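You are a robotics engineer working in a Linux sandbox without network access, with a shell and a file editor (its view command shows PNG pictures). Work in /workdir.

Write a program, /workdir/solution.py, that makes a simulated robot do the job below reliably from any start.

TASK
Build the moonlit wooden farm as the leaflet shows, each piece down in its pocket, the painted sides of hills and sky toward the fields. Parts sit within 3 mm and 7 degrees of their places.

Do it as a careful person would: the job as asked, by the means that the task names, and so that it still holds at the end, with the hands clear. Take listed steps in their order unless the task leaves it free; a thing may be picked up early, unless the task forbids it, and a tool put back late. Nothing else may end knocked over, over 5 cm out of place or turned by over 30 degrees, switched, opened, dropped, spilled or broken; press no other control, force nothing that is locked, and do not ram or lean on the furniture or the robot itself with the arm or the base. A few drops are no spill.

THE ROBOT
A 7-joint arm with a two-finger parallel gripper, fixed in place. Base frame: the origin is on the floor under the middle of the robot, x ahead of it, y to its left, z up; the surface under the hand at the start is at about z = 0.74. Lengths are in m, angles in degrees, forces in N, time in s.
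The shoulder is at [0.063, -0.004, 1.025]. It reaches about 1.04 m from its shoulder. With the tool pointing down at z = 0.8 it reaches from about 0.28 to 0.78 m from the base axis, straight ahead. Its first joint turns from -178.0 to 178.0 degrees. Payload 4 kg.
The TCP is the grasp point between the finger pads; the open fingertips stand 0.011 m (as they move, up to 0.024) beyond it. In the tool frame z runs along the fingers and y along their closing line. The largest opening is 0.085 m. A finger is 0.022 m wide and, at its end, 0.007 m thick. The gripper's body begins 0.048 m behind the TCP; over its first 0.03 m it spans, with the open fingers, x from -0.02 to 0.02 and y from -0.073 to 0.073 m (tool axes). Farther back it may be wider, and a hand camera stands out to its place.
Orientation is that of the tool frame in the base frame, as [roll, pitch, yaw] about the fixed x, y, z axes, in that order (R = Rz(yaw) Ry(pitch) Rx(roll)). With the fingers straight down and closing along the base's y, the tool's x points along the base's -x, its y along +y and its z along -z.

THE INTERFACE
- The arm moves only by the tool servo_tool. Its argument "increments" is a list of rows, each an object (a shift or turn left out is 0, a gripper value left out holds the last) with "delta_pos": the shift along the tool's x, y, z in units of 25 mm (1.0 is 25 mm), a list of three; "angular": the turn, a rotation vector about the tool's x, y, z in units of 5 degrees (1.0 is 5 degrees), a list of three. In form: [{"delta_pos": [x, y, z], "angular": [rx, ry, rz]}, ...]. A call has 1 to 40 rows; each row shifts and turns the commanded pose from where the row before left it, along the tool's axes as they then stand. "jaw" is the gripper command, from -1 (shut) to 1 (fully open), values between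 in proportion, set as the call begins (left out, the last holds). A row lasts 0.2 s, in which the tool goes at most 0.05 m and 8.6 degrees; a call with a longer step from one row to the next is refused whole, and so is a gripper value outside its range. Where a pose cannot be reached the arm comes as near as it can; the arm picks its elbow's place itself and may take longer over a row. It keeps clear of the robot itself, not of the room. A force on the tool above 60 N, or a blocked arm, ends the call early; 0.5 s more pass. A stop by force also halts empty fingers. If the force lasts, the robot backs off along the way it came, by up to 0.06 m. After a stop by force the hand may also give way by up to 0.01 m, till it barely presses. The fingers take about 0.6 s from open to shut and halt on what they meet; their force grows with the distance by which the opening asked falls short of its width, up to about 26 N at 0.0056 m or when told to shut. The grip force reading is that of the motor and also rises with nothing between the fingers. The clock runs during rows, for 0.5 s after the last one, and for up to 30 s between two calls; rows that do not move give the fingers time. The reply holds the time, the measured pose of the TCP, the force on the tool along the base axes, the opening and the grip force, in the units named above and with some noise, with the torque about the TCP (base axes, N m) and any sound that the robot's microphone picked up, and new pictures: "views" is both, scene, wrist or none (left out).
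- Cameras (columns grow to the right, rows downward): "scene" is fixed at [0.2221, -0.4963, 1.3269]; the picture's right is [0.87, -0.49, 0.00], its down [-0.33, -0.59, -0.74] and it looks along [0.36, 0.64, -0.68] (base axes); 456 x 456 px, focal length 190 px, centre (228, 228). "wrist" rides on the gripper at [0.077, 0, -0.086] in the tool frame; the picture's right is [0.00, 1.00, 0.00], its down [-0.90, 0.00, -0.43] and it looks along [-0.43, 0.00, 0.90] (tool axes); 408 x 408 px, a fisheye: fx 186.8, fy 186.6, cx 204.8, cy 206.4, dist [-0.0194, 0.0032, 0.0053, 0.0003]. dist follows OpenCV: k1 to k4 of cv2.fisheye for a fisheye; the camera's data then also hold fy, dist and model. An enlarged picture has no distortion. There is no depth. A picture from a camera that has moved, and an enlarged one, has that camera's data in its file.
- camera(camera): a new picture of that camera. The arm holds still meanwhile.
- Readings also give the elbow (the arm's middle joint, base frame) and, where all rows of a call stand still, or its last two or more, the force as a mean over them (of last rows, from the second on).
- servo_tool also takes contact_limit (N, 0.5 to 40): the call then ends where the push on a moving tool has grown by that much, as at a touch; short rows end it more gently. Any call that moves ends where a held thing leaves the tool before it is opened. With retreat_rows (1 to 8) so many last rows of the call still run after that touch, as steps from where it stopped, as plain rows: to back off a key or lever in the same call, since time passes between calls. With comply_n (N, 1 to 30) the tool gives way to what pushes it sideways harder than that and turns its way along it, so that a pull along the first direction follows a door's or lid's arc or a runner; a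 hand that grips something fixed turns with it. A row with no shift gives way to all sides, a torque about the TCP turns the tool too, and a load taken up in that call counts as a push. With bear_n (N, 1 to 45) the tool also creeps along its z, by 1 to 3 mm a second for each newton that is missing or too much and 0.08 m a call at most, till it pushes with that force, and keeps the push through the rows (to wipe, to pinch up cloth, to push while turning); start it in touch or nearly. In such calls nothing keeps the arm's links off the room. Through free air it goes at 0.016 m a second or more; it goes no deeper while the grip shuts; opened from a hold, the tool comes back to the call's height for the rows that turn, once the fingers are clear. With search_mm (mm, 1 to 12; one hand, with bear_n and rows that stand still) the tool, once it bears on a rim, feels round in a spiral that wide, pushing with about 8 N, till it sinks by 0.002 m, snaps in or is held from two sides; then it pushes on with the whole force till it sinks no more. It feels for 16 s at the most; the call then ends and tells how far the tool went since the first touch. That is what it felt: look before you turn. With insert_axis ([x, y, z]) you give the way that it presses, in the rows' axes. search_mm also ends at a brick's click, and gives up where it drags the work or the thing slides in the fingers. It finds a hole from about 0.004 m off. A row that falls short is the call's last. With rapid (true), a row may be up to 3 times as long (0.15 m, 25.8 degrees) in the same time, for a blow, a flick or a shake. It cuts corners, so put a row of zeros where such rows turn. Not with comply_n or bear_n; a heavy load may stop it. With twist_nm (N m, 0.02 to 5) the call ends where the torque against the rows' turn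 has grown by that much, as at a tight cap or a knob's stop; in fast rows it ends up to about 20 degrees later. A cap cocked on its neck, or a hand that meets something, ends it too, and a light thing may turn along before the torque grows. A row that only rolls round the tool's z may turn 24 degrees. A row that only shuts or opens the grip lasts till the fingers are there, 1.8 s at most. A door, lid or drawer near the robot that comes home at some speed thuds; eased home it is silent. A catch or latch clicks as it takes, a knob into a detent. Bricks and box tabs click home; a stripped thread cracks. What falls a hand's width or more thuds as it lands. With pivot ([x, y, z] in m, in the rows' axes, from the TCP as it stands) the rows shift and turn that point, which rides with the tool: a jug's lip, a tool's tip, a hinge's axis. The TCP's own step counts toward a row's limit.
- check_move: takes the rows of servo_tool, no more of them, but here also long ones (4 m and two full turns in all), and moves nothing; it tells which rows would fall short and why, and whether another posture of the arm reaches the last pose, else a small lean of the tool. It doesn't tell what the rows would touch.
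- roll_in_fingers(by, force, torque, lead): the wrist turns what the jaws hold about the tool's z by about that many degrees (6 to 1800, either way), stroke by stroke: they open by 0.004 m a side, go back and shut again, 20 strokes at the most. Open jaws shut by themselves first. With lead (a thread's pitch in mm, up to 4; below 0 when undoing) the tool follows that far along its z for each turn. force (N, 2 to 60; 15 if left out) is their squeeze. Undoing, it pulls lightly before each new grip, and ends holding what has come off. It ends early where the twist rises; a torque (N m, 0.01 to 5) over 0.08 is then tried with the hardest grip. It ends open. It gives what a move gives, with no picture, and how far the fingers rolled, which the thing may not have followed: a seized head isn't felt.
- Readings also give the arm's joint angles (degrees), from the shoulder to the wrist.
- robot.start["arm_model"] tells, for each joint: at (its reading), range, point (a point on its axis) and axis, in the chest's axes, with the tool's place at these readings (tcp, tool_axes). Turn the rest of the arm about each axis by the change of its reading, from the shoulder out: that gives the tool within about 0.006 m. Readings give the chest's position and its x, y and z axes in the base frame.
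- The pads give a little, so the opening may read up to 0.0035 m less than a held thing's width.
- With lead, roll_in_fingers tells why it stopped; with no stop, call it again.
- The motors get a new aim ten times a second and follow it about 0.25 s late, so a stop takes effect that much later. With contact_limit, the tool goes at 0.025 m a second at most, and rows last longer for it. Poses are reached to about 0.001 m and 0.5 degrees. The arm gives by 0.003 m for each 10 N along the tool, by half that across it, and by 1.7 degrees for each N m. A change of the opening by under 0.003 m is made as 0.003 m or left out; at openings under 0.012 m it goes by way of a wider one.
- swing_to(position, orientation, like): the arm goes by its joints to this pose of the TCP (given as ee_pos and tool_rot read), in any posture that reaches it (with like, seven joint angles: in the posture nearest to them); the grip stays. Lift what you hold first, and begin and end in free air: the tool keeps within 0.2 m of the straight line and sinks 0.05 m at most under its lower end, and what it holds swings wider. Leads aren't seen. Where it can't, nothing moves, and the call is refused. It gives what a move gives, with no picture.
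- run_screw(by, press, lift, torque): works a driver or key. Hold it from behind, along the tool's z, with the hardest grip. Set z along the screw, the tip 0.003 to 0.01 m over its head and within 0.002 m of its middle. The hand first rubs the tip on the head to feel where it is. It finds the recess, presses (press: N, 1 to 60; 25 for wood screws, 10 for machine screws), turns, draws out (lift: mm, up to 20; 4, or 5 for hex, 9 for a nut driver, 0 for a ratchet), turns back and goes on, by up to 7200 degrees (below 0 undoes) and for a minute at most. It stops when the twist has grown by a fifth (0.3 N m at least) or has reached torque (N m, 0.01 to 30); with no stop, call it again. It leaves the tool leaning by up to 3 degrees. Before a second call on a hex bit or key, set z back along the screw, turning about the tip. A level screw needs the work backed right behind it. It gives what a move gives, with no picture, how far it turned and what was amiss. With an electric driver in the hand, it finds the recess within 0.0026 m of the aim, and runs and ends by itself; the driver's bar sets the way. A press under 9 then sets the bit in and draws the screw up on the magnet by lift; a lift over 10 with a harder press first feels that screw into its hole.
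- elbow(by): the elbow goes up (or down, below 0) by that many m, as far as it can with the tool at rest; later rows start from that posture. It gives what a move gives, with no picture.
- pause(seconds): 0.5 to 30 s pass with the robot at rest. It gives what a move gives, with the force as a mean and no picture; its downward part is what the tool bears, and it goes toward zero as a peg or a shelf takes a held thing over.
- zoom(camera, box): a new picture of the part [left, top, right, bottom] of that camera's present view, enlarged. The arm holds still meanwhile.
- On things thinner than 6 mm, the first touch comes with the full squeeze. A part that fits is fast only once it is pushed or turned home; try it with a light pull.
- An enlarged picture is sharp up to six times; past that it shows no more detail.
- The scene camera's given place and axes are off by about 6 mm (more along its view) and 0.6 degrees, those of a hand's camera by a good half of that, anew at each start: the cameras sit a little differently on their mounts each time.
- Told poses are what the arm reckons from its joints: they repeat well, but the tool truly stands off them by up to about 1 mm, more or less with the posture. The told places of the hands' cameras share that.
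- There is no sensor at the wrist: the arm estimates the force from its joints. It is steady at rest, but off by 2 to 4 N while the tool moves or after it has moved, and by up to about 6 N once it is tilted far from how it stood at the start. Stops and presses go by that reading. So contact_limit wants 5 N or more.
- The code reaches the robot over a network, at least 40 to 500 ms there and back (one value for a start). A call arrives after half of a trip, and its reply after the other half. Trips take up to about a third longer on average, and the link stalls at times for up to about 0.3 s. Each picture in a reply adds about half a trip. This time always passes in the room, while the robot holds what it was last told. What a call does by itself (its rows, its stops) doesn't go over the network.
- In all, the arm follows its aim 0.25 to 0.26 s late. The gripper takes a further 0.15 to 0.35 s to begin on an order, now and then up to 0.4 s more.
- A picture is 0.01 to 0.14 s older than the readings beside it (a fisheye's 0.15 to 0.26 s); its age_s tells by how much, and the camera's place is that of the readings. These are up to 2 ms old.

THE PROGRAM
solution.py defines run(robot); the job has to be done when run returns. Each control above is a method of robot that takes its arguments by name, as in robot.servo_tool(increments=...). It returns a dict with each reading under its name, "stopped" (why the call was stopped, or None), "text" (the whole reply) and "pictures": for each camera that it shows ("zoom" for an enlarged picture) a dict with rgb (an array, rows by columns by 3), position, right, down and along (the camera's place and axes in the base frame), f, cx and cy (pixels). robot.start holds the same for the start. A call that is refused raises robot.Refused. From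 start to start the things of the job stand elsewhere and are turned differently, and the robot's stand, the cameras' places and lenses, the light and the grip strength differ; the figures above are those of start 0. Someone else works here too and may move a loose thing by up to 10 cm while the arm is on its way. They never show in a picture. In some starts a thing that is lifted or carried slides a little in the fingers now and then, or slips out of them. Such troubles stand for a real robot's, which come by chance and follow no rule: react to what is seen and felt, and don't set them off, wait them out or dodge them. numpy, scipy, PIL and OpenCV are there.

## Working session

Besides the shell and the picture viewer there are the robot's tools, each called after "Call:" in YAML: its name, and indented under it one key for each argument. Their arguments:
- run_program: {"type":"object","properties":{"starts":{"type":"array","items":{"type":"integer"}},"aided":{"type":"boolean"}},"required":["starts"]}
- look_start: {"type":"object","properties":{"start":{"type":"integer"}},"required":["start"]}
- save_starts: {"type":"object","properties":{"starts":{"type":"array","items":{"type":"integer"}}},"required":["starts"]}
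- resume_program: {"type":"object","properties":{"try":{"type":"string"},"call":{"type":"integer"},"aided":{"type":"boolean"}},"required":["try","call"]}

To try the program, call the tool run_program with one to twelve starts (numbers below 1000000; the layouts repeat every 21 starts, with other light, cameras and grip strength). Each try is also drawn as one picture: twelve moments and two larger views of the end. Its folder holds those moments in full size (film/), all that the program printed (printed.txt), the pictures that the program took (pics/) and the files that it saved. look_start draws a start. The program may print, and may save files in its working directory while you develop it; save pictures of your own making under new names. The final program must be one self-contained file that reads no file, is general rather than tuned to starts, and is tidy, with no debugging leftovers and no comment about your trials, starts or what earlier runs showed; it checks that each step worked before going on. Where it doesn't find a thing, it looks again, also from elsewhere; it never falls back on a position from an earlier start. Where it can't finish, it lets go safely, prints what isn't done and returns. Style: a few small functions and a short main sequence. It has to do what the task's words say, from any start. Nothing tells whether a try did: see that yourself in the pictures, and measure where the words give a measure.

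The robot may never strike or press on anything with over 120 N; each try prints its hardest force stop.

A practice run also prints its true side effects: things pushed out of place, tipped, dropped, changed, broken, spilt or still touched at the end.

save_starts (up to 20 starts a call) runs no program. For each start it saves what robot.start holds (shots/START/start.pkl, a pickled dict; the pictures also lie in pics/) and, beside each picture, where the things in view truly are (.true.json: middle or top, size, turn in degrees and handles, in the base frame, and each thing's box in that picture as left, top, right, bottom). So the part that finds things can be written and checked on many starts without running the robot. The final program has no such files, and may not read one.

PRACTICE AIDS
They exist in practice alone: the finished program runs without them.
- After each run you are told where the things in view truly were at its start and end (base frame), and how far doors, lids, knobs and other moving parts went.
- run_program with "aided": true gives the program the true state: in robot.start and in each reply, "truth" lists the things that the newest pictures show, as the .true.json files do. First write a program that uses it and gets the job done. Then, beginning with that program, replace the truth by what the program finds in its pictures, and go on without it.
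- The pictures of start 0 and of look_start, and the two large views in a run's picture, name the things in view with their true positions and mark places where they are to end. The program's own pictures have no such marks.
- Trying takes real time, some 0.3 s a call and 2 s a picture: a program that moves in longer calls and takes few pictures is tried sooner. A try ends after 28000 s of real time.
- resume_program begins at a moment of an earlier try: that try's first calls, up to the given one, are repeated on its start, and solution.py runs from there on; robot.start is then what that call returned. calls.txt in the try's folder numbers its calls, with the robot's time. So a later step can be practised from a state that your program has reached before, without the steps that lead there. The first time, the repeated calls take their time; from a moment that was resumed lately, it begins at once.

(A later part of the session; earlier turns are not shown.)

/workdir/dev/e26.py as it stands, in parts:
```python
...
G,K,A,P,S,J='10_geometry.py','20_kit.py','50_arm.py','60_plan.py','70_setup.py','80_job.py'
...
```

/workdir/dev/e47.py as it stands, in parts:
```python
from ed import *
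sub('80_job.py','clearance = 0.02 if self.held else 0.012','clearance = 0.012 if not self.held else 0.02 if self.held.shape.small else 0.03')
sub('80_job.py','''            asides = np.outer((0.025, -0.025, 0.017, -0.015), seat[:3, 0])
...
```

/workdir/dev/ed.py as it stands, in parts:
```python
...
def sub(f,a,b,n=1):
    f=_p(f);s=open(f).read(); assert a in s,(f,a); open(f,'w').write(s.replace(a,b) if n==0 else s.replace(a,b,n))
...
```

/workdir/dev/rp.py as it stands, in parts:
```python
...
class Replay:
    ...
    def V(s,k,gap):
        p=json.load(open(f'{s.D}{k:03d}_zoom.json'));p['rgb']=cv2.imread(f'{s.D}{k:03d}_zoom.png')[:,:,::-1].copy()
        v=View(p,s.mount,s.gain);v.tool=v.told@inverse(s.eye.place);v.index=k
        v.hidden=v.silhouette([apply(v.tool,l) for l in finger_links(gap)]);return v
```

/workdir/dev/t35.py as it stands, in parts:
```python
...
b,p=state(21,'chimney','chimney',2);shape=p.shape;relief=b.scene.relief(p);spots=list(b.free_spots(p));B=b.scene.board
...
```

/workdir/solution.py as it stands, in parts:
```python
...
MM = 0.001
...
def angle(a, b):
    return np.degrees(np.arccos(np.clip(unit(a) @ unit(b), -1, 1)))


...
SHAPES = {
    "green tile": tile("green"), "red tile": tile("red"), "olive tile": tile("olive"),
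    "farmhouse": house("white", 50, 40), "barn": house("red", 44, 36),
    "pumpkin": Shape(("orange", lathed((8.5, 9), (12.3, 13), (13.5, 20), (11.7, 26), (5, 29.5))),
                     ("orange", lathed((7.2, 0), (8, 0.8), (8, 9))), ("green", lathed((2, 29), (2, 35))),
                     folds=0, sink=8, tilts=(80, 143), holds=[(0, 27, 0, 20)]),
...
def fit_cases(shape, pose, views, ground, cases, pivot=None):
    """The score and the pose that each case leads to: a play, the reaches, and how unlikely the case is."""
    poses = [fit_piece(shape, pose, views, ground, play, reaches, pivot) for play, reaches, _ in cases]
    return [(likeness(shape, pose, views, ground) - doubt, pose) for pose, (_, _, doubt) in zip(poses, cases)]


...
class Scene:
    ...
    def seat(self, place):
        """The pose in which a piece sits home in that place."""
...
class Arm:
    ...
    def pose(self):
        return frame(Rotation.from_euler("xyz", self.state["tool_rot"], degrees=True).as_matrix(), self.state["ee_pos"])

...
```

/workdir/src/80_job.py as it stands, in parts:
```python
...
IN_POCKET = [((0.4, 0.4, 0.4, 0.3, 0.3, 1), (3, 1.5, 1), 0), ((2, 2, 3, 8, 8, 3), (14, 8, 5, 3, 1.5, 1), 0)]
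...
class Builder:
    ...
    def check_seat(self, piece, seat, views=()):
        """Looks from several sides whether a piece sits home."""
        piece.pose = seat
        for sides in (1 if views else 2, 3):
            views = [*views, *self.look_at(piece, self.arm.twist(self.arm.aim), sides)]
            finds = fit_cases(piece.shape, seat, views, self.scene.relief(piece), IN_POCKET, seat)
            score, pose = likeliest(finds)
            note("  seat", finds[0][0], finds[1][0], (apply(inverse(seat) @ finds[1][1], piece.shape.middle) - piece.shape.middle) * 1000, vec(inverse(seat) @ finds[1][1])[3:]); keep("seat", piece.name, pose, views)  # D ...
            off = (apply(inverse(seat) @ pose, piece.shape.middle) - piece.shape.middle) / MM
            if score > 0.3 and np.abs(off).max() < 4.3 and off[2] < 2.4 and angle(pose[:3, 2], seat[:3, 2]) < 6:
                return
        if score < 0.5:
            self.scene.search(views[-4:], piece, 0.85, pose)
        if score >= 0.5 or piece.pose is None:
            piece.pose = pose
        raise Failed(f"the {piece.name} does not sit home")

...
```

View /tmp/a.png

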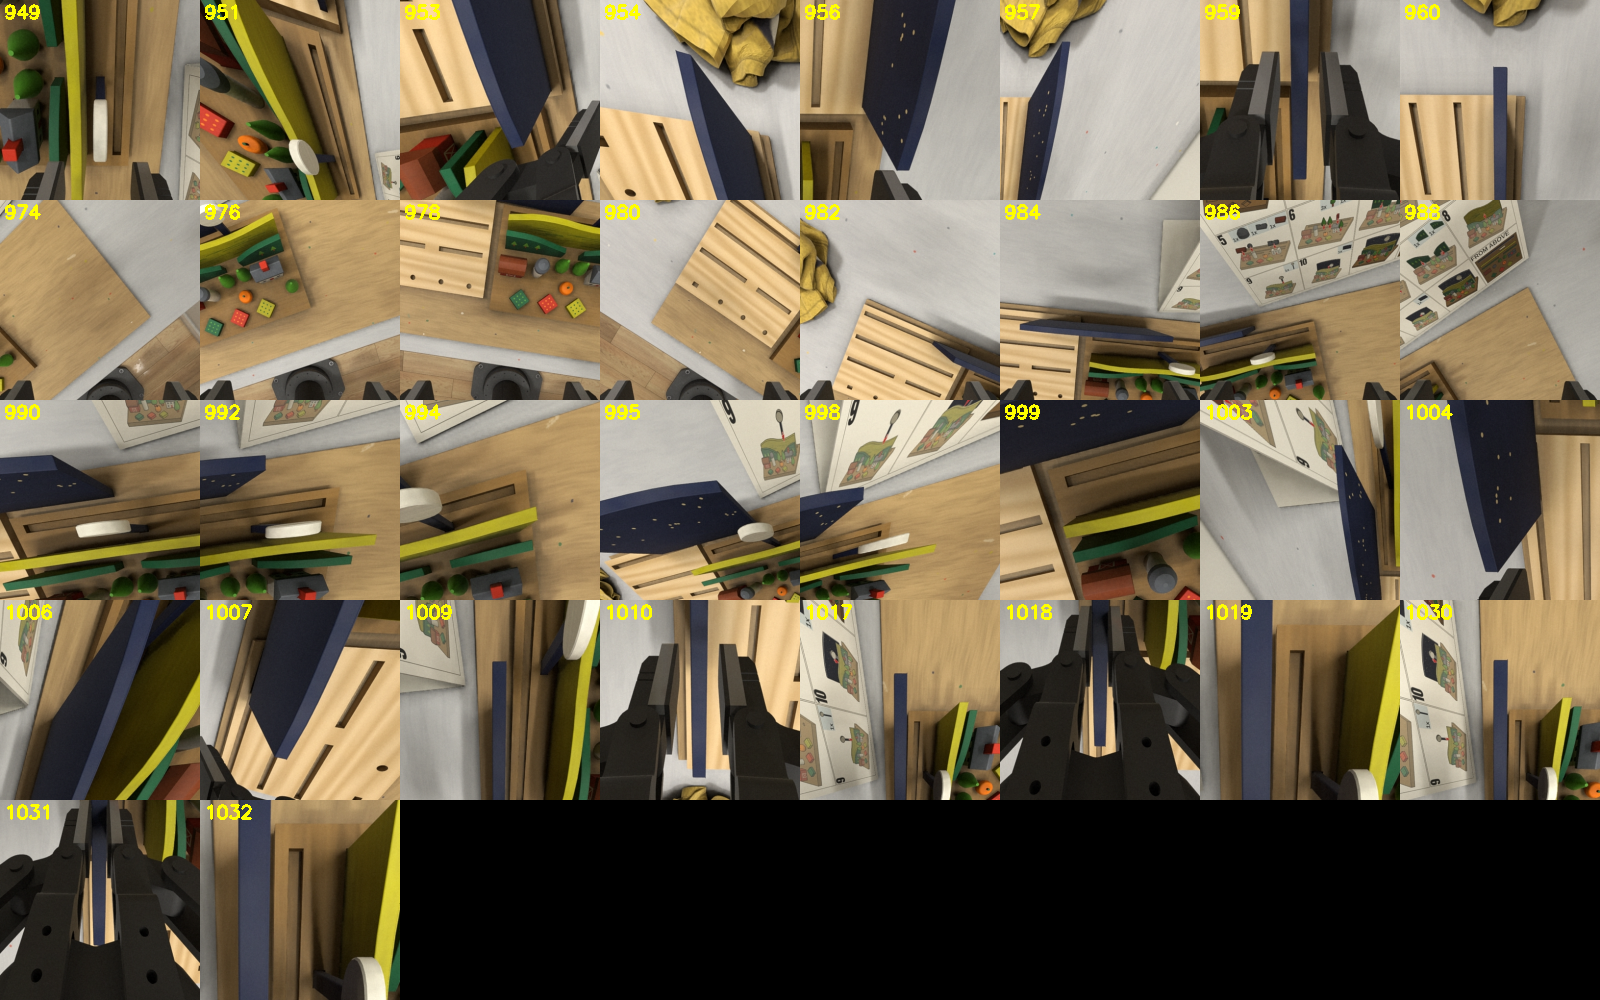

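View /tmp/b.png

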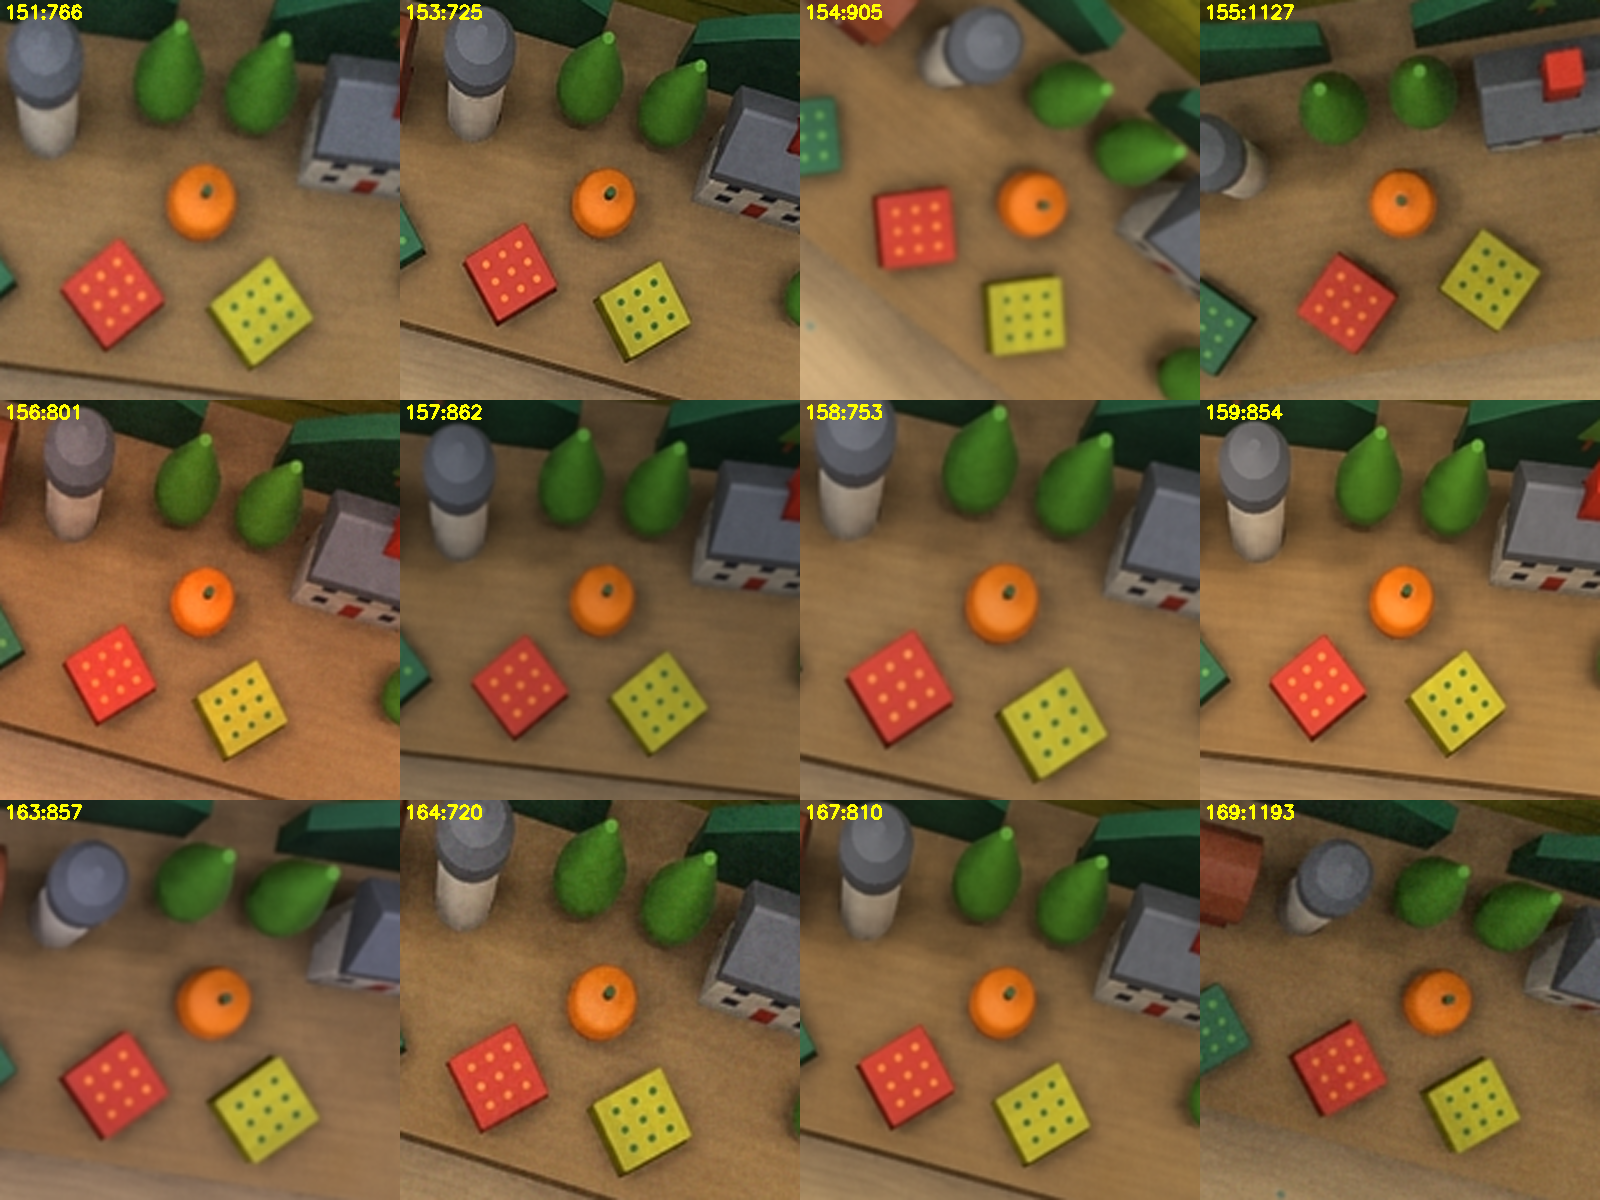

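```bash
cd /workdir && cp -r src src_033 && cd dev && cat > e48.py <<'E'
from ed import *
sub('80_job.py','''"""Looks from several sides whether a piece sits home."""''','''"""Looks from several sides whether a piece sits home, and a panel with both of its ends."""''')
sub('80_job.py','''            if score > 0.3 and np.abs(off).max() < 4.3 and off[2] < 2.4 and angle(pose[:3, 2], seat[:3, 2]) < 6:
''','''            end_up = piece.shape.folds == 1 and abs(finds[1][1][2, 1]) * piece.shape.size[1] > 5 * MM
            level = angle(pose[:3, 2], seat[:3, 2]) < 6 and not end_up
            if score > 0.3 and level and np.abs(off).max() < 4.3 and off[2] < 2.4:
''')
E
python3 e48.py && python3 build.py && cat > t71.py <<'E'
"""the seat check of the sky, replayed on the closing review of each try"""
from rp import *
for d in sorted(glob.glob('/workdir/runs/033_start*')):
    r=d.split('/')[-1];R=Replay(r);b=Builder.__new__(Builder);b.scene=R.scene;b.arm=types.SimpleNamespace(aim=0,twist=lambda a:0)
    vs=[R.V(k,.07) for k in R.K[-10:-6]];b.look_at=lambda *a:vs;seat=R.scene.seat('sky')
    p=fit_cases(SHAPES['sky'],seat,vs,R.scene.ground,IN_POCKET,seat)[1][1]
    try: b.check_seat(R.scene.sky,seat);res='home'
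    except Failed as e: res=str(e)
    print(r,res,'ends differ by %.1f mm'%abs(p[2,1]*240),flush=True)
E
OMP_NUM_THREADS=1 python3 t71.py && cd .. && python3 dev/build.py final && python3 -m py_compile solution.py && awk 'length>120' solution.py | wc -l && diff solution_final_032.py solution.py; cp /workdir/solution.py /workdir/solution_final_034.py; md5sum /workdir/solution.py
```

```text
033_start151 home ends differ by 0.3 mm
033_start153 home ends differ by 0.2 mm
033_start154 home ends differ by 0.8 mm
033_start155 the sky does not sit home ends differ by 6.6 mm
033_start156 home ends differ by 1.0 mm
033_start157 home ends differ by 0.9 mm
033_start158 home ends differ by 0.5 mm
033_start159 home ends differ by 0.2 mm
033_start163 home ends differ by 2.2 mm
033_start164 home ends differ by 0.4 mm
033_start167 home ends differ by 0.6 mm
033_start169 home ends differ by 0.5 mm
0
1404c1404
<         """Looks from several sides whether a piece sits home."""
---
>         """Looks from several sides whether a piece sits home, and a panel with both of its ends."""
1411c1411,1413
<             if score > 0.3 and np.abs(off).max() < 4.3 and off[2] < 2.4 and angle(pose[:3, 2], seat[:3, 2]) < 6:
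---
>             end_up = piece.shape.folds == 1 and abs(finds[1][1][2, 1]) * piece.shape.size[1] > 5 * MM
>             level = angle(pose[:3, 2], seat[:3, 2]) < 6 and not end_up
>             if score > 0.3 and level and np.abs(off).max() < 4.3 and off[2] < 2.4:
59bde558a5ed7ac9e6def0c5b5c6e0fa  /workdir/solution.py
```

Call:
run_program:
  starts: [170,171,173,176,181,182,183,185,186,187,189,190]

```text
start 170: the program ran to its end; ended at 1327 s after 760 calls; force stops 0; side effects: none; picture: runs/034_start170/film.png
truly, at the start (base frame, m): night sky panel middle [0.685, -0.154, 0.823], turned -135.0 degrees; olive hill panel middle [0.646, -0.115, 0.801], turned -135.0 degrees; wide green hill middle [0.651, -0.032, 0.79], turned -135.0 degrees; narrow green hill middle [0.558, -0.125, 0.789], turned -135.0 degrees; wooden moon middle [0.625, 0.034, 0.821], turned -135.0 degrees; wooden tree middle [0.579, -0.012, 0.786], turned -135.0 degrees; wooden tree middle [0.524, -0.029, 0.782], turned 2.0 degrees; wooden tree middle [0.621, -0.376, 0.752], turned -63.0 degrees; green field tile middle [0.489, 0.013, 0.758], turned -114.0 degrees; red field tile middle [0.588, 0.076, 0.758], turned -58.0 degrees; olive field tile middle [0.409, -0.074, 0.758], turned 180.0 degrees; wooden barn middle [0.002, -0.385, 0.765], turned -69.0 degrees; barn roof middle [0.138, -0.556, 0.76], turned -144.0 degrees; wooden farmhouse middle [0.156, -0.397, 0.771], turned 146.0 degrees; farmhouse roof middle [0.268, -0.514, 0.761], turned -78.0 degrees; wooden chimney middle [0.254, -0.586, 0.763], turned -64.0 degrees
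truly, at the end (base frame, m): night sky panel middle [0.469, -0.332, 0.831], turned -135.0 degrees; olive hill panel middle [0.442, -0.305, 0.809], turned -135.0 degrees; wide green hill middle [0.47, -0.246, 0.798], turned -135.0 degrees; narrow green hill middle [0.373, -0.343, 0.797], turned -135.0 degrees; wooden moon middle [0.43, -0.343, 0.829], turned -135.0 degrees; wooden tree middle [0.387, -0.293, 0.794], turned 164.0 degrees; wooden tree middle [0.411, -0.268, 0.794], turned -31.0 degrees; wooden tree middle [0.292, -0.314, 0.794], turned 1.0 degrees; green field tile middle [0.408, -0.166, 0.77], turned 180.0 degrees; red field tile middle [0.366, -0.209, 0.77], turned -180.0 degrees; olive field tile middle [0.323, -0.251, 0.77], turned 180.0 degrees; wooden barn middle [0.466, -0.189, 0.781], turned 45.0 degrees; barn roof middle [0.466, -0.189, 0.808], turned -135.0 degrees; wooden farmhouse middle [0.346, -0.32, 0.783], turned -135.0 degrees; farmhouse roof middle [0.346, -0.32, 0.813], turned -135.0 degrees; wooden chimney middle [0.346, -0.321, 0.825], turned -45.0 degrees
The farm is built.

start 171: the program ran to its end; ended at 1388 s after 751 calls; force stops 0; side effects: none; picture: runs/034_start171/film.png
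truly, at the start (base frame, m): night sky panel middle [0.614, -0.224, 0.823], turned -135.0 degrees; olive hill panel middle [0.576, -0.185, 0.801], turned -135.0 degrees; wide green hill middle [0.581, -0.103, 0.79], turned -135.0 degrees; narrow green hill middle [0.487, -0.196, 0.789], turned -135.0 degrees; wooden moon middle [0.554, -0.037, 0.821], turned -135.0 degrees; wooden tree middle [0.503, -0.354, 0.782], turned -49.0 degrees; wooden tree middle [0.349, -0.139, 0.782], turned -83.0 degrees; green field tile middle [0.443, -0.03, 0.758], turned -92.0 degrees; red field tile middle [0.52, 0.001, 0.758], turned -100.0 degrees; olive field tile middle [0.383, -0.082, 0.758], turned 70.0 degrees; wooden barn middle [0.136, -0.433, 0.769], turned 49.0 degrees; barn roof middle [0.11, -0.368, 0.76], turned 14.0 degrees; wooden farmhouse middle [0.254, -0.563, 0.771], turned 179.0 degrees; farmhouse roof middle [0.167, -0.249, 0.761], turned -126.0 degrees; wooden silo middle [0.156, -0.697, 0.78], turned -61.0 degrees; silo dome middle [-0.004, -0.476, 0.759], turned -3.0 degrees
truly, at the end (base frame, m): night sky panel middle [0.398, -0.403, 0.831], turned -135.0 degrees; olive hill panel middle [0.372, -0.376, 0.809], turned -135.0 degrees; wide green hill middle [0.4, -0.317, 0.798], turned -135.0 degrees; narrow green hill middle [0.303, -0.414, 0.797], turned -135.0 degrees; wooden moon middle [0.36, -0.414, 0.829], turned -135.0 degrees; wooden tree middle [0.316, -0.364, 0.794], turned -45.0 degrees; wooden tree middle [0.341, -0.339, 0.794], turned -128.0 degrees; wooden tree middle [0.222, -0.385, 0.794], turned -169.0 degrees; green field tile middle [0.339, -0.237, 0.77], turned -90.0 degrees; red field tile middle [0.295, -0.279, 0.77],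 turned 180.0 degrees; olive field tile middle [0.253, -0.321, 0.77], turned 0.0 degrees; wooden barn middle [0.396, -0.26, 0.781], turned 45.0 degrees; barn roof middle [0.396, -0.26, 0.808], turned 45.0 degrees; wooden farmhouse middle [0.275, -0.391, 0.783], turned -135.0 degrees; farmhouse roof middle [0.275, -0.39, 0.813], turned -135.0 degrees; wooden chimney middle [0.276, -0.39, 0.825], turned 45.0 degrees
Trouble: the red tile does not sit home
The farm is built.

start 173: the program ran to its end; ended at 1147 s after 694 calls; force stops 0; side effects: none; picture: runs/034_start173/film.png
truly, at the start (base frame, m): night sky panel middle [0.685, -0.153, 0.823], turned -135.0 degrees; olive hill panel middle [0.646, -0.115, 0.801], turned -135.0 degrees; wide green hill middle [0.651, -0.032, 0.79], turned -135.0 degrees; narrow green hill middle [0.558, -0.125, 0.789], turned -135.0 degrees; wooden moon middle [0.625, 0.034, 0.821], turned -135.0 degrees; wooden tree middle [0.346, -0.137, 0.782], turned 94.0 degrees; wooden tree middle [0.5, 0.016, 0.782], turned -96.0 degrees; wooden tree middle [0.441, -0.071, 0.782], turned -111.0 degrees; green field tile middle [0.383, -0.084, 0.758], turned 82.0 degrees; red field tile middle [0.588, 0.078, 0.758], turned -64.0 degrees; olive field tile middle [0.459, -0.026, 0.758], turned -135.0 degrees; wooden barn middle [0.254, -0.583, 0.769], turned 157.0 degrees; barn roof middle [0.02, -0.481, 0.758], turned -149.0 degrees; wooden farmhouse middle [0.032, -0.392, 0.771], turned 21.0 degrees; farmhouse roof middle [0.161, -0.306, 0.761], turned 100.0 degrees; wooden chimney middle [0.204, -0.198, 0.754], turned -117.0 degrees
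truly, at the end (base frame, m): night sky panel middle [0.468, -0.332, 0.831], turned -135.0 degrees; olive hill panel middle [0.442, -0.305, 0.809], turned -135.0 degrees; wide green hill middle [0.47, -0.246, 0.798], turned -135.0 degrees; narrow green hill middle [0.372, -0.343, 0.797], turned -135.0 degrees; wooden moon middle [0.431, -0.344, 0.829], turned -135.0 degrees; wooden tree middle [0.292, -0.314, 0.794], turned 90.0 degrees; wooden tree middle [0.411, -0.268, 0.794], turned -140.0 degrees; wooden tree middle [0.386, -0.293, 0.794], turned -136.0 degrees; green field tile middle [0.408, -0.167, 0.77], turned 90.0 degrees; red field tile middle [0.366, -0.209, 0.77], turned -180.0 degrees; olive field tile middle [0.323, -0.251, 0.77], turned 180.0 degrees; wooden barn middle [0.466, -0.189, 0.781], turned -135.0 degrees; barn roof middle [0.467, -0.189, 0.808], turned -135.0 degrees; wooden farmhouse middle [0.346, -0.32, 0.783], turned 45.0 degrees; farmhouse roof middle [0.346, -0.32, 0.813], turned 45.0 degrees; wooden chimney middle [0.346, -0.32, 0.825], turned -135.0 degrees
The farm is built.

start 176: the program ran to its end; ended at 1699 s after 978 calls; force stops 0; side effects: none; picture: runs/034_start176/film.png
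truly, at the start (base frame, m): night sky panel middle [0.685, -0.295, 0.823], turned -135.0 degrees; olive hill panel middle [0.646, -0.256, 0.801], turned -135.0 degrees; wide green hill middle [0.651, -0.173, 0.79], turned -135.0 degrees; narrow green hill middle [0.558, -0.267, 0.789], turned -135.0 degrees; wooden moon middle [0.625, -0.108, 0.821], turned -135.0 degrees; wooden tree middle [0.506, -0.187, 0.782], turned -4.0 degrees; wooden tree middle [0.567, -0.481, 0.773], turned -131.0 degrees; green field tile middle [0.517, -0.13, 0.758], turned -135.0 degrees; red field tile middle [0.547, -0.064, 0.758], turned -180.0 degrees; olive field tile middle [0.402, -0.225, 0.758], turned -144.0 degrees; wooden barn middle [0.071, -0.468, 0.767], turned 172.0 degrees; barn roof middle [0.25, -0.656, 0.76], turned -65.0 degrees; wooden farmhouse middle [0.185, -0.7, 0.771], turned 104.0 degrees; farmhouse roof middle [0.001, -0.543, 0.76], turned 141.0 degrees; wooden chimney middle [0.435, -0.577, 0.763], turned 180.0 degrees; wooden silo middle [0.049, -0.593, 0.78], turned -47.0 degrees
truly, at the end (base frame, m): night sky panel middle [0.469, -0.473, 0.831], turned -135.0 degrees; olive hill panel middle [0.442, -0.447, 0.809], turned -135.0 degrees; wide green hill middle [0.47, -0.387, 0.798], turned -135.0 degrees; narrow green hill middle [0.373, -0.484, 0.797], turned -135.0 degrees; wooden moon middle [0.43, -0.485, 0.829], turned -135.0 degrees; wooden tree middle [0.292, -0.455, 0.794], turned -135.0 degrees; wooden tree middle [0.386, -0.434, 0.794], turned -33.0 degrees; wooden tree middle [0.411, -0.409, 0.794], turned -134.0 degrees; green field tile middle [0.408, -0.307, 0.77], turned -180.0 degrees; red field tile middle [0.365, -0.35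, 0.77], turned 90.0 degrees; olive field tile middle [0.324, -0.393, 0.77], turned -180.0 degrees; wooden barn middle [0.466, -0.329, 0.781], turned -135.0 degrees; barn roof middle [0.466, -0.329, 0.808], turned 45.0 degrees; wooden farmhouse middle [0.346, -0.461, 0.783], turned 45.0 degrees; farmhouse roof middle [0.346, -0.461, 0.813], turned -134.0 degrees; wooden chimney middle [0.346, -0.461, 0.825], turned -135.0 degrees
Trouble: the sky does not sit home
Trouble: the sky does not sit home
The farm is built.

start 181: the program ran to its end; ended at 1044 s after 676 calls; force stops 0; side effects: none; picture: runs/034_start181/film.png
truly, at the start (base frame, m): night sky panel middle [0.685, -0.224, 0.823], turned -135.0 degrees; olive hill panel middle [0.646, -0.185, 0.801], turned -135.0 degrees; wide green hill middle [0.651, -0.103, 0.79], turned -135.0 degrees; narrow green hill middle [0.558, -0.196, 0.789], turned -135.0 degrees; wooden moon middle [0.625, -0.037, 0.821], turned -135.0 degrees; wooden tree middle [0.397, -0.164, 0.782], turned 57.0 degrees; wooden tree middle [0.537, -0.125, 0.786], turned -135.0 degrees; wooden tree middle [0.356, -0.186, 0.782], turned -32.0 degrees; green field tile middle [0.508, -0.047, 0.758], turned -135.0 degrees; red field tile middle [0.558, 0.002, 0.758], turned -135.0 degrees; olive field tile middle [0.441, -0.113, 0.758], turned -156.0 degrees; wooden barn middle [0.146, -0.643, 0.769], turned 55.0 degrees; barn roof middle [0.232, -0.545, 0.76], turned -15.0 degrees; wooden farmhouse middle [0.231, -0.629, 0.771], turned 125.0 degrees; farmhouse roof middle [0.141, -0.475, 0.761], turned 90.0 degrees; wooden chimney middle [0.126, -0.605, 0.763], turned -75.0 degrees
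truly, at the end (base frame, m): night sky panel middle [0.469, -0.403, 0.831], turned -135.0 degrees; olive hill panel middle [0.442, -0.376, 0.809], turned -135.0 degrees; wide green hill middle [0.47, -0.317, 0.798], turned -135.0 degrees; narrow green hill middle [0.373, -0.413, 0.797], turned -135.0 degrees; wooden moon middle [0.431, -0.415, 0.829], turned -135.0 degrees; wooden tree middle [0.292, -0.385, 0.794], turned 57.0 degrees; wooden tree middle [0.411, -0.339, 0.794], turned -163.0 degrees; wooden tree middle [0.387, -0.364, 0.794], turned -45.0 degrees; green field tile middle [0.408, -0.237, 0.77], turned 180.0 degrees; red field tile middle [0.366, -0.279, 0.77], turned 90.0 degrees; olive field tile middle [0.324, -0.322, 0.77], turned -180.0 degrees; wooden barn middle [0.466, -0.26, 0.781], turned 45.0 degrees; barn roof middle [0.466, -0.26, 0.808], turned 45.0 degrees; wooden farmhouse middle [0.346, -0.39, 0.783], turned -135.0 degrees; farmhouse roof middle [0.346, -0.391, 0.813], turned 45.0 degrees; wooden chimney middle [0.346, -0.391, 0.825], turned -45.0 degrees
The farm is built.

start 182: the program ran to its end; ended at 1347 s after 781 calls; force stops 0; side effects: none; picture: runs/034_start182/film.png
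truly, at the start (base frame, m): night sky panel middle [0.721, -0.189, 0.823], turned -135.0 degrees; olive hill panel middle [0.682, -0.15, 0.801], turned -135.0 degrees; wide green hill middle [0.687, -0.067, 0.79], turned -135.0 degrees; narrow green hill middle [0.593, -0.161, 0.789], turned -135.0 degrees; wooden moon middle [0.66, -0.002, 0.821], turned -135.0 degrees; wooden tree middle [0.427, -0.13, 0.782], turned -169.0 degrees; wooden tree middle [0.685, -0.295, 0.773], turned -8.0 degrees; wooden tree middle [0.52, -0.031, 0.782], turned 117.0 degrees; green field tile middle [0.371, -0.173, 0.758], turned -6.0 degrees; red field tile middle [0.581, 0.009, 0.758], turned -14.0 degrees; olive field tile middle [0.494, -0.103, 0.758], turned -122.0 degrees; wooden barn middle [0.245, -0.675, 0.769], turned -148.0 degrees; barn roof middle [0.212, -0.518, 0.76], turned -135.0 degrees; wooden farmhouse middle [0.138, -0.576, 0.771], turned 65.0 degrees; farmhouse roof middle [0.12, -0.43, 0.761], turned 49.0 degrees; wooden chimney middle [0.187, -0.325, 0.763], turned -172.0 degrees
truly, at the end (base frame, m): night sky panel middle [0.504, -0.368, 0.831], turned -135.0 degrees; olive hill panel middle [0.476, -0.341, 0.809], turned -135.0 degrees; wide green hill middle [0.505, -0.281, 0.798], turned -135.0 degrees; narrow green hill middle [0.409, -0.379, 0.797], turned -135.0 degrees; wooden moon middle [0.466, -0.379, 0.829], turned -135.0 degrees; wooden tree middle [0.422, -0.328, 0.794], turned 164.0 degrees; wooden tree middle [0.327, -0.35, 0.794], turned -49.0 degrees; wooden tree middle [0.447, -0.304, 0.794], turned 91.0 degrees; green field tile middle [0.443, -0.202, 0.77], turned 0.0 degrees; red field tile middle [0.401, -0.244, 0.77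], turned -90.0 degrees; olive field tile middle [0.359, -0.287, 0.77], turned 180.0 degrees; wooden barn middle [0.502, -0.225, 0.781], turned -135.0 degrees; barn roof middle [0.502, -0.225, 0.808], turned -135.0 degrees; wooden farmhouse middle [0.381, -0.355, 0.783], turned 45.0 degrees; farmhouse roof middle [0.381, -0.356, 0.813], turned 45.0 degrees; wooden chimney middle [0.381, -0.355, 0.825], turned -135.0 degrees
Trouble: the green tile has moved
The farm is built.

start 183: the program ran to its end; ended at 1265 s after 768 calls; force stops 0; side effects: none; picture: runs/034_start183/film.png
truly, at the start (base frame, m): night sky panel middle [0.721, -0.118, 0.823], turned -135.0 degrees; olive hill panel middle [0.682, -0.079, 0.801], turned -135.0 degrees; wide green hill middle [0.687, 0.003, 0.79], turned -135.0 degrees; narrow green hill middle [0.593, -0.09, 0.789], turned -135.0 degrees; wooden moon middle [0.66, 0.069, 0.821], turned -135.0 degrees; wooden tree middle [0.529, -0.011, 0.782], turned -88.0 degrees; wooden tree middle [0.748, -0.273, 0.752], turned 93.0 degrees; wooden tree middle [0.642, -0.249, 0.773], turned -3.0 degrees; green field tile middle [0.399, -0.076, 0.758], turned 126.0 degrees; red field tile middle [0.578, 0.073, 0.758], turned -124.0 degrees; olive field tile middle [0.513, 0.045, 0.758], turned 38.0 degrees; wooden barn middle [0.153, -0.289, 0.769], turned 177.0 degrees; barn roof middle [0.269, -0.166, 0.76], turned -25.0 degrees; wooden farmhouse middle [0.213, -0.554, 0.771], turned 42.0 degrees; farmhouse roof middle [0.084, -0.474, 0.759], turned 51.0 degrees; wooden chimney middle [0.277, -0.554, 0.763], turned 28.0 degrees
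truly, at the end (base frame, m): night sky panel middle [0.504, -0.297, 0.831], turned -135.0 degrees; olive hill panel middle [0.477, -0.27, 0.809], turned -135.0 degrees; wide green hill middle [0.505, -0.211, 0.798], turned -135.0 degrees; narrow green hill middle [0.409, -0.308, 0.797], turned -135.0 degrees; wooden moon middle [0.466, -0.308, 0.829], turned -135.0 degrees; wooden tree middle [0.447, -0.233, 0.794], turned -118.0 degrees; wooden tree middle [0.327, -0.278, 0.794], turned -151.0 degrees; wooden tree middle [0.422, -0.258, 0.794], turned -15.0 degrees; green field tile middle [0.444, -0.131, 0.77], turned 90.0 degrees; red field tile middle [0.401, -0.173, 0.77], turned -180.0 degrees; olive field tile middle [0.359, -0.216, 0.77], turned 0.0 degrees; wooden barn middle [0.502, -0.154, 0.781], turned -135.0 degrees; barn roof middle [0.502, -0.154, 0.808], turned 45.0 degrees; wooden farmhouse middle [0.381, -0.285, 0.783], turned 45.0 degrees; farmhouse roof middle [0.381, -0.285, 0.813], turned 45.0 degrees; wooden chimney middle [0.381, -0.286, 0.825], turned 45.0 degrees
The farm is built.

start 185: the program ran to its end; ended at 1166 s after 728 calls; force stops 0; side effects: none; picture: runs/034_start185/film.png
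truly, at the start (base frame, m): night sky panel middle [0.685, -0.154, 0.823], turned -135.0 degrees; olive hill panel middle [0.646, -0.115, 0.801], turned -135.0 degrees; wide green hill middle [0.651, -0.032, 0.79], turned -135.0 degrees; narrow green hill middle [0.558, -0.125, 0.789], turned -135.0 degrees; wooden moon middle [0.625, 0.034, 0.821], turned -135.0 degrees; wooden tree middle [0.431, -0.059, 0.782], turned -64.0 degrees; wooden tree middle [0.537, -0.055, 0.786], turned -135.0 degrees; wooden tree middle [0.666, -0.225, 0.773], turned -34.0 degrees; green field tile middle [0.578, 0.093, 0.758], turned -56.0 degrees; red field tile middle [0.375, -0.117, 0.758], turned 140.0 degrees; olive field tile middle [0.487, -0.033, 0.758], turned 70.0 degrees; wooden barn middle [0.14, -0.365, 0.769], turned -114.0 degrees; barn roof middle [0.073, -0.344, 0.76], turned 125.0 degrees; wooden farmhouse middle [0.225, -0.349, 0.771], turned -74.0 degrees; farmhouse roof middle [0.221, -0.233, 0.761], turned -95.0 degrees; wooden chimney middle [0.245, -0.557, 0.763], turned 29.0 degrees
truly, at the end (base frame, m): night sky panel middle [0.468, -0.333, 0.831], turned -135.0 degrees; olive hill panel middle [0.441, -0.306, 0.809], turned -135.0 degrees; wide green hill middle [0.469, -0.246, 0.798], turned -135.0 degrees; narrow green hill middle [0.373, -0.343, 0.797], turned -135.0 degrees; wooden moon middle [0.43, -0.344, 0.829], turned -135.0 degrees; wooden tree middle [0.411, -0.268, 0.794], turned -90.0 degrees; wooden tree middle [0.386, -0.293, 0.794], turned -179.0 degrees; wooden tree middle [0.291, -0.315, 0.794], turned -134.0 degrees; green field tile middle [0.408, -0.166, 0.77], turned -90.0 degrees; red field tile middle [0.366, -0.209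, 0.77], turned 90.0 degrees; olive field tile middle [0.323, -0.252, 0.77], turned 0.0 degrees; wooden barn middle [0.466, -0.189, 0.781], turned 45.0 degrees; barn roof middle [0.466, -0.189, 0.808], turned -135.0 degrees; wooden farmhouse middle [0.345, -0.32, 0.783], turned -135.0 degrees; farmhouse roof middle [0.346, -0.32, 0.813], turned -135.0 degrees; wooden chimney middle [0.346, -0.321, 0.825], turned 45.0 degrees
Trouble: stopped in row 6: the held thing left the tool; the commanded pose is now the measured one
The farm is built.

start 186: the program ran to its end; ended at 1045 s after 668 calls; force stops 0; side effects: none; picture: runs/034_start186/film.png
truly, at the start (base frame, m): night sky panel middle [0.721, -0.118, 0.823], turned -135.0 degrees; olive hill panel middle [0.682, -0.079, 0.801], turned -135.0 degrees; wide green hill middle [0.687, 0.004, 0.79], turned -135.0 degrees; narrow green hill middle [0.593, -0.09, 0.789], turned -135.0 degrees; wooden moon middle [0.66, 0.069, 0.821], turned -135.0 degrees; wooden tree middle [0.614, 0.023, 0.786], turned -135.0 degrees; wooden tree middle [0.572, -0.019, 0.786], turned -135.0 degrees; wooden tree middle [0.44, -0.054, 0.782], turned 132.0 degrees; green field tile middle [0.561, 0.071, 0.758], turned 94.0 degrees; red field tile middle [0.625, 0.113, 0.758], turned 176.0 degrees; olive field tile middle [0.502, -0.008, 0.758], turned -17.0 degrees; wooden barn middle [0.242, -0.577, 0.769], turned -39.0 degrees; barn roof middle [0.125, -0.508, 0.759], turned 94.0 degrees; wooden farmhouse middle [0.094, -0.383, 0.771], turned -9.0 degrees; farmhouse roof middle [0.367, -0.449, 0.761], turned -145.0 degrees; wooden chimney middle [0.25, -0.44, 0.763], turned -12.0 degrees
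truly, at the end (base frame, m): night sky panel middle [0.504, -0.297, 0.831], turned -135.0 degrees; olive hill panel middle [0.477, -0.27, 0.809], turned -135.0 degrees; wide green hill middle [0.506, -0.211, 0.798], turned -135.0 degrees; narrow green hill middle [0.409, -0.308, 0.797], turned -135.0 degrees; wooden moon middle [0.466, -0.308, 0.829], turned -135.0 degrees; wooden tree middle [0.327, -0.279, 0.794], turned 172.0 degrees; wooden tree middle [0.447, -0.233, 0.794], turned -165.0 degrees; wooden tree middle [0.422, -0.258, 0.794], turned 104.0 degrees; green field tile middle [0.444, -0.131, 0.77], turned 90.0 degrees; red field tile middle [0.401, -0.173, 0.77], turned 90.0 degrees; olive field tile middle [0.359, -0.216, 0.77], turned -90.0 degrees; wooden barn middle [0.502, -0.153, 0.781], turned 45.0 degrees; barn roof middle [0.501, -0.153, 0.808], turned -135.0 degrees; wooden farmhouse middle [0.381, -0.284, 0.783], turned 45.0 degrees; farmhouse roof middle [0.382, -0.284, 0.813], turned -135.0 degrees; wooden chimney middle [0.382, -0.284, 0.825], turned 45.0 degrees
The farm is built.

start 187: the program ran to its end; ended at 1786 s after 988 calls; force stops 0; side effects: none; picture: runs/034_start187/film.png
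truly, at the start (base frame, m): night sky panel middle [0.65, -0.189, 0.823], turned -135.0 degrees; olive hill panel middle [0.611, -0.15, 0.801], turned -135.0 degrees; wide green hill middle [0.616, -0.067, 0.79], turned -135.0 degrees; narrow green hill middle [0.523, -0.161, 0.789], turned -135.0 degrees; wooden moon middle [0.59, -0.001, 0.821], turned -135.0 degrees; wooden tree middle [0.544, -0.047, 0.786], turned -135.0 degrees; wooden tree middle [0.407, -0.096, 0.782], turned -115.0 degrees; wooden tree middle [0.5, -0.361, 0.782], turned -112.0 degrees; green field tile middle [0.473, -0.012, 0.758], turned -135.0 degrees; red field tile middle [0.554, 0.026, 0.758], turned -135.0 degrees; olive field tile middle [0.298, -0.185, 0.758], turned 83.0 degrees; wooden barn middle [0.154, -0.626, 0.769], turned 68.0 degrees; barn roof middle [0.22, -0.457, 0.76], turned -94.0 degrees; wooden farmhouse middle [0.114, -0.568, 0.771], turned -74.0 degrees; farmhouse roof middle [0.088, -0.447, 0.761], turned 178.0 degrees; wooden chimney middle [0.311, -0.546, 0.763], turned 67.0 degrees
truly, at the end (base frame, m): night sky panel middle [0.434, -0.366, 0.831], turned -135.0 degrees; olive hill panel middle [0.407, -0.34, 0.809], turned -135.0 degrees; wide green hill middle [0.435, -0.28, 0.798], turned -135.0 degrees; narrow green hill middle [0.338, -0.378, 0.797], turned -135.0 degrees; wooden moon middle [0.395, -0.378, 0.829], turned -135.0 degrees; wooden tree middle [0.256, -0.349, 0.794], turned 180.0 degrees; wooden tree middle [0.375, -0.303, 0.794], turned -149.0 degrees; wooden tree middle [0.351, -0.327, 0.794], turned -121.0 degrees; green field tile middle [0.372, -0.201, 0.77], turned -180.0 degrees; red field tile middle [0.33, -0.243,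 0.77], turned -180.0 degrees; olive field tile middle [0.288, -0.286, 0.77], turned 91.0 degrees; wooden barn middle [0.431, -0.223, 0.781], turned 45.0 degrees; barn roof middle [0.43, -0.223, 0.808], turned 45.0 degrees; wooden farmhouse middle [0.31, -0.354, 0.783], turned -135.0 degrees; farmhouse roof middle [0.31, -0.354, 0.813], turned -135.0 degrees; wooden chimney middle [0.31, -0.354, 0.825], turned 46.0 degrees
Trouble: the wide hill does not go in
The farm is built.

start 189: the program ran to its end; ended at 1180 s after 727 calls; force stops 0; side effects: none; picture: runs/034_start189/film.png
truly, at the start (base frame, m): night sky panel middle [0.593, 0.326, 0.823], turned -90.0 degrees; olive hill panel middle [0.538, 0.326, 0.801], turned -90.0 degrees; wide green hill middle [0.483, 0.388, 0.79], turned -90.0 degrees; narrow green hill middle [0.483, 0.256, 0.789], turned -90.0 degrees; wooden moon middle [0.418, 0.416, 0.821], turned -90.0 degrees; wooden tree middle [0.363, 0.414, 0.782], turned 59.0 degrees; wooden tree middle [0.418, 0.291, 0.786], turned -90.0 degrees; green field tile middle [0.368, 0.3, 0.758], turned 6.0 degrees; red field tile middle [0.341, 0.25, 0.758], turned -154.0 degrees; olive field tile middle [0.336, 0.183, 0.758], turned 89.0 degrees; wooden barn middle [0.385, -0.187, 0.769], turned 136.0 degrees; barn roof middle [0.304, -0.34, 0.76], turned -174.0 degrees; wooden farmhouse middle [0.465, -0.285, 0.771], turned -87.0 degrees; farmhouse roof middle [0.283, 0.052, 0.76], turned -142.0 degrees; wooden chimney middle [0.51, -0.385, 0.746], turned 70.0 degrees; wooden silo middle [0.505, -0.178, 0.78], turned -107.0 degrees
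truly, at the end (base frame, m): night sky panel middle [0.566, 0.046, 0.831], turned -90.0 degrees; olive hill panel middle [0.528, 0.047, 0.809], turned -90.0 degrees; wide green hill middle [0.506, 0.108, 0.798], turned -90.0 degrees; narrow green hill middle [0.507, -0.029, 0.797], turned -90.0 degrees; wooden moon middle [0.547, 0.012, 0.829], turned -90.0 degrees; wooden tree middle [0.48, 0.016, 0.794], turned -1.0 degrees; wooden tree middle [0.48, 0.051, 0.794], turned -135.0 degrees; wooden tree middle [0.428, -0.065, 0.794], turned -30.0 degrees; green field tile middle [0.406, 0.121, 0.77], turned -45.0 degrees; red field tile middle [0.406, 0.061, 0.77], turned 135.0 degrees; olive field tile middle [0.406, 0.001, 0.77], turned 45.0 degrees; wooden barn middle [0.463, 0.147, 0.781], turned -90.0 degrees; barn roof middle [0.463, 0.147, 0.808], turned -90.0 degrees; wooden farmhouse middle [0.47, -0.031, 0.783], turned -90.0 degrees; farmhouse roof middle [0.471, -0.032, 0.813], turned -90.0 degrees; wooden chimney middle [0.471, -0.032, 0.825], turned 90.0 degrees
The farm is built.

start 190: the program ran to its end; ended at 1798 s after 991 calls; force stops 0; side effects: none; picture: runs/034_start190/film.png
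truly, at the start (base frame, m): night sky panel middle [0.72, -0.26, 0.823], turned -135.0 degrees; olive hill panel middle [0.682, -0.221, 0.801], turned -135.0 degrees; wide green hill middle [0.687, -0.138, 0.79], turned -135.0 degrees; narrow green hill middle [0.593, -0.231, 0.789], turned -135.0 degrees; wooden moon middle [0.66, -0.072, 0.821], turned -135.0 degrees; wooden tree middle [0.389, -0.221, 0.782], turned -67.0 degrees; wooden tree middle [0.673, -0.468, 0.752], turned -149.0 degrees; wooden tree middle [0.682, -0.364, 0.773], turned 69.0 degrees; green field tile middle [0.749, -0.306, 0.749], turned -89.0 degrees; red field tile middle [0.607, -0.005, 0.758], turned -70.0 degrees; olive field tile middle [0.527, -0.139, 0.758], turned 29.0 degrees; wooden barn middle [0.124, -0.467, 0.769], turned -146.0 degrees; barn roof middle [0.199, -0.6, 0.76], turned 120.0 degrees; wooden farmhouse middle [0.244, -0.723, 0.771], turned 104.0 degrees; farmhouse roof middle [0.157, -0.403, 0.761], turned -35.0 degrees; wooden chimney middle [0.213, -0.465, 0.763], turned 37.0 degrees
truly, at the end (base frame, m): night sky panel middle [0.504, -0.438, 0.831], turned -135.0 degrees; olive hill panel middle [0.477, -0.411, 0.809], turned -135.0 degrees; wide green hill middle [0.505, -0.352, 0.798], turned -135.0 degrees; narrow green hill middle [0.409, -0.449, 0.797], turned -135.0 degrees; wooden moon middle [0.466, -0.449, 0.829], turned -135.0 degrees; wooden tree middle [0.447, -0.374, 0.794], turned -81.0 degrees; wooden tree middle [0.328, -0.42, 0.794], turned 149.0 degrees; wooden tree middle [0.422, -0.399, 0.794], turned 43.0 degrees; green field tile middle [0.443, -0.273, 0.77], turned -90.0 degrees; red field tile middle [0.401, -0.315, 0.77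], turned -90.0 degrees; olive field tile middle [0.359, -0.357, 0.77], turned 0.0 degrees; wooden barn middle [0.502, -0.295, 0.781], turned -135.0 degrees; barn roof middle [0.501, -0.295, 0.808], turned -135.0 degrees; wooden farmhouse middle [0.381, -0.426, 0.783], turned 45.0 degrees; farmhouse roof middle [0.382, -0.426, 0.813], turned 45.0 degrees; wooden chimney middle [0.382, -0.426, 0.825], turned 45.0 degrees
The farm is built.
```

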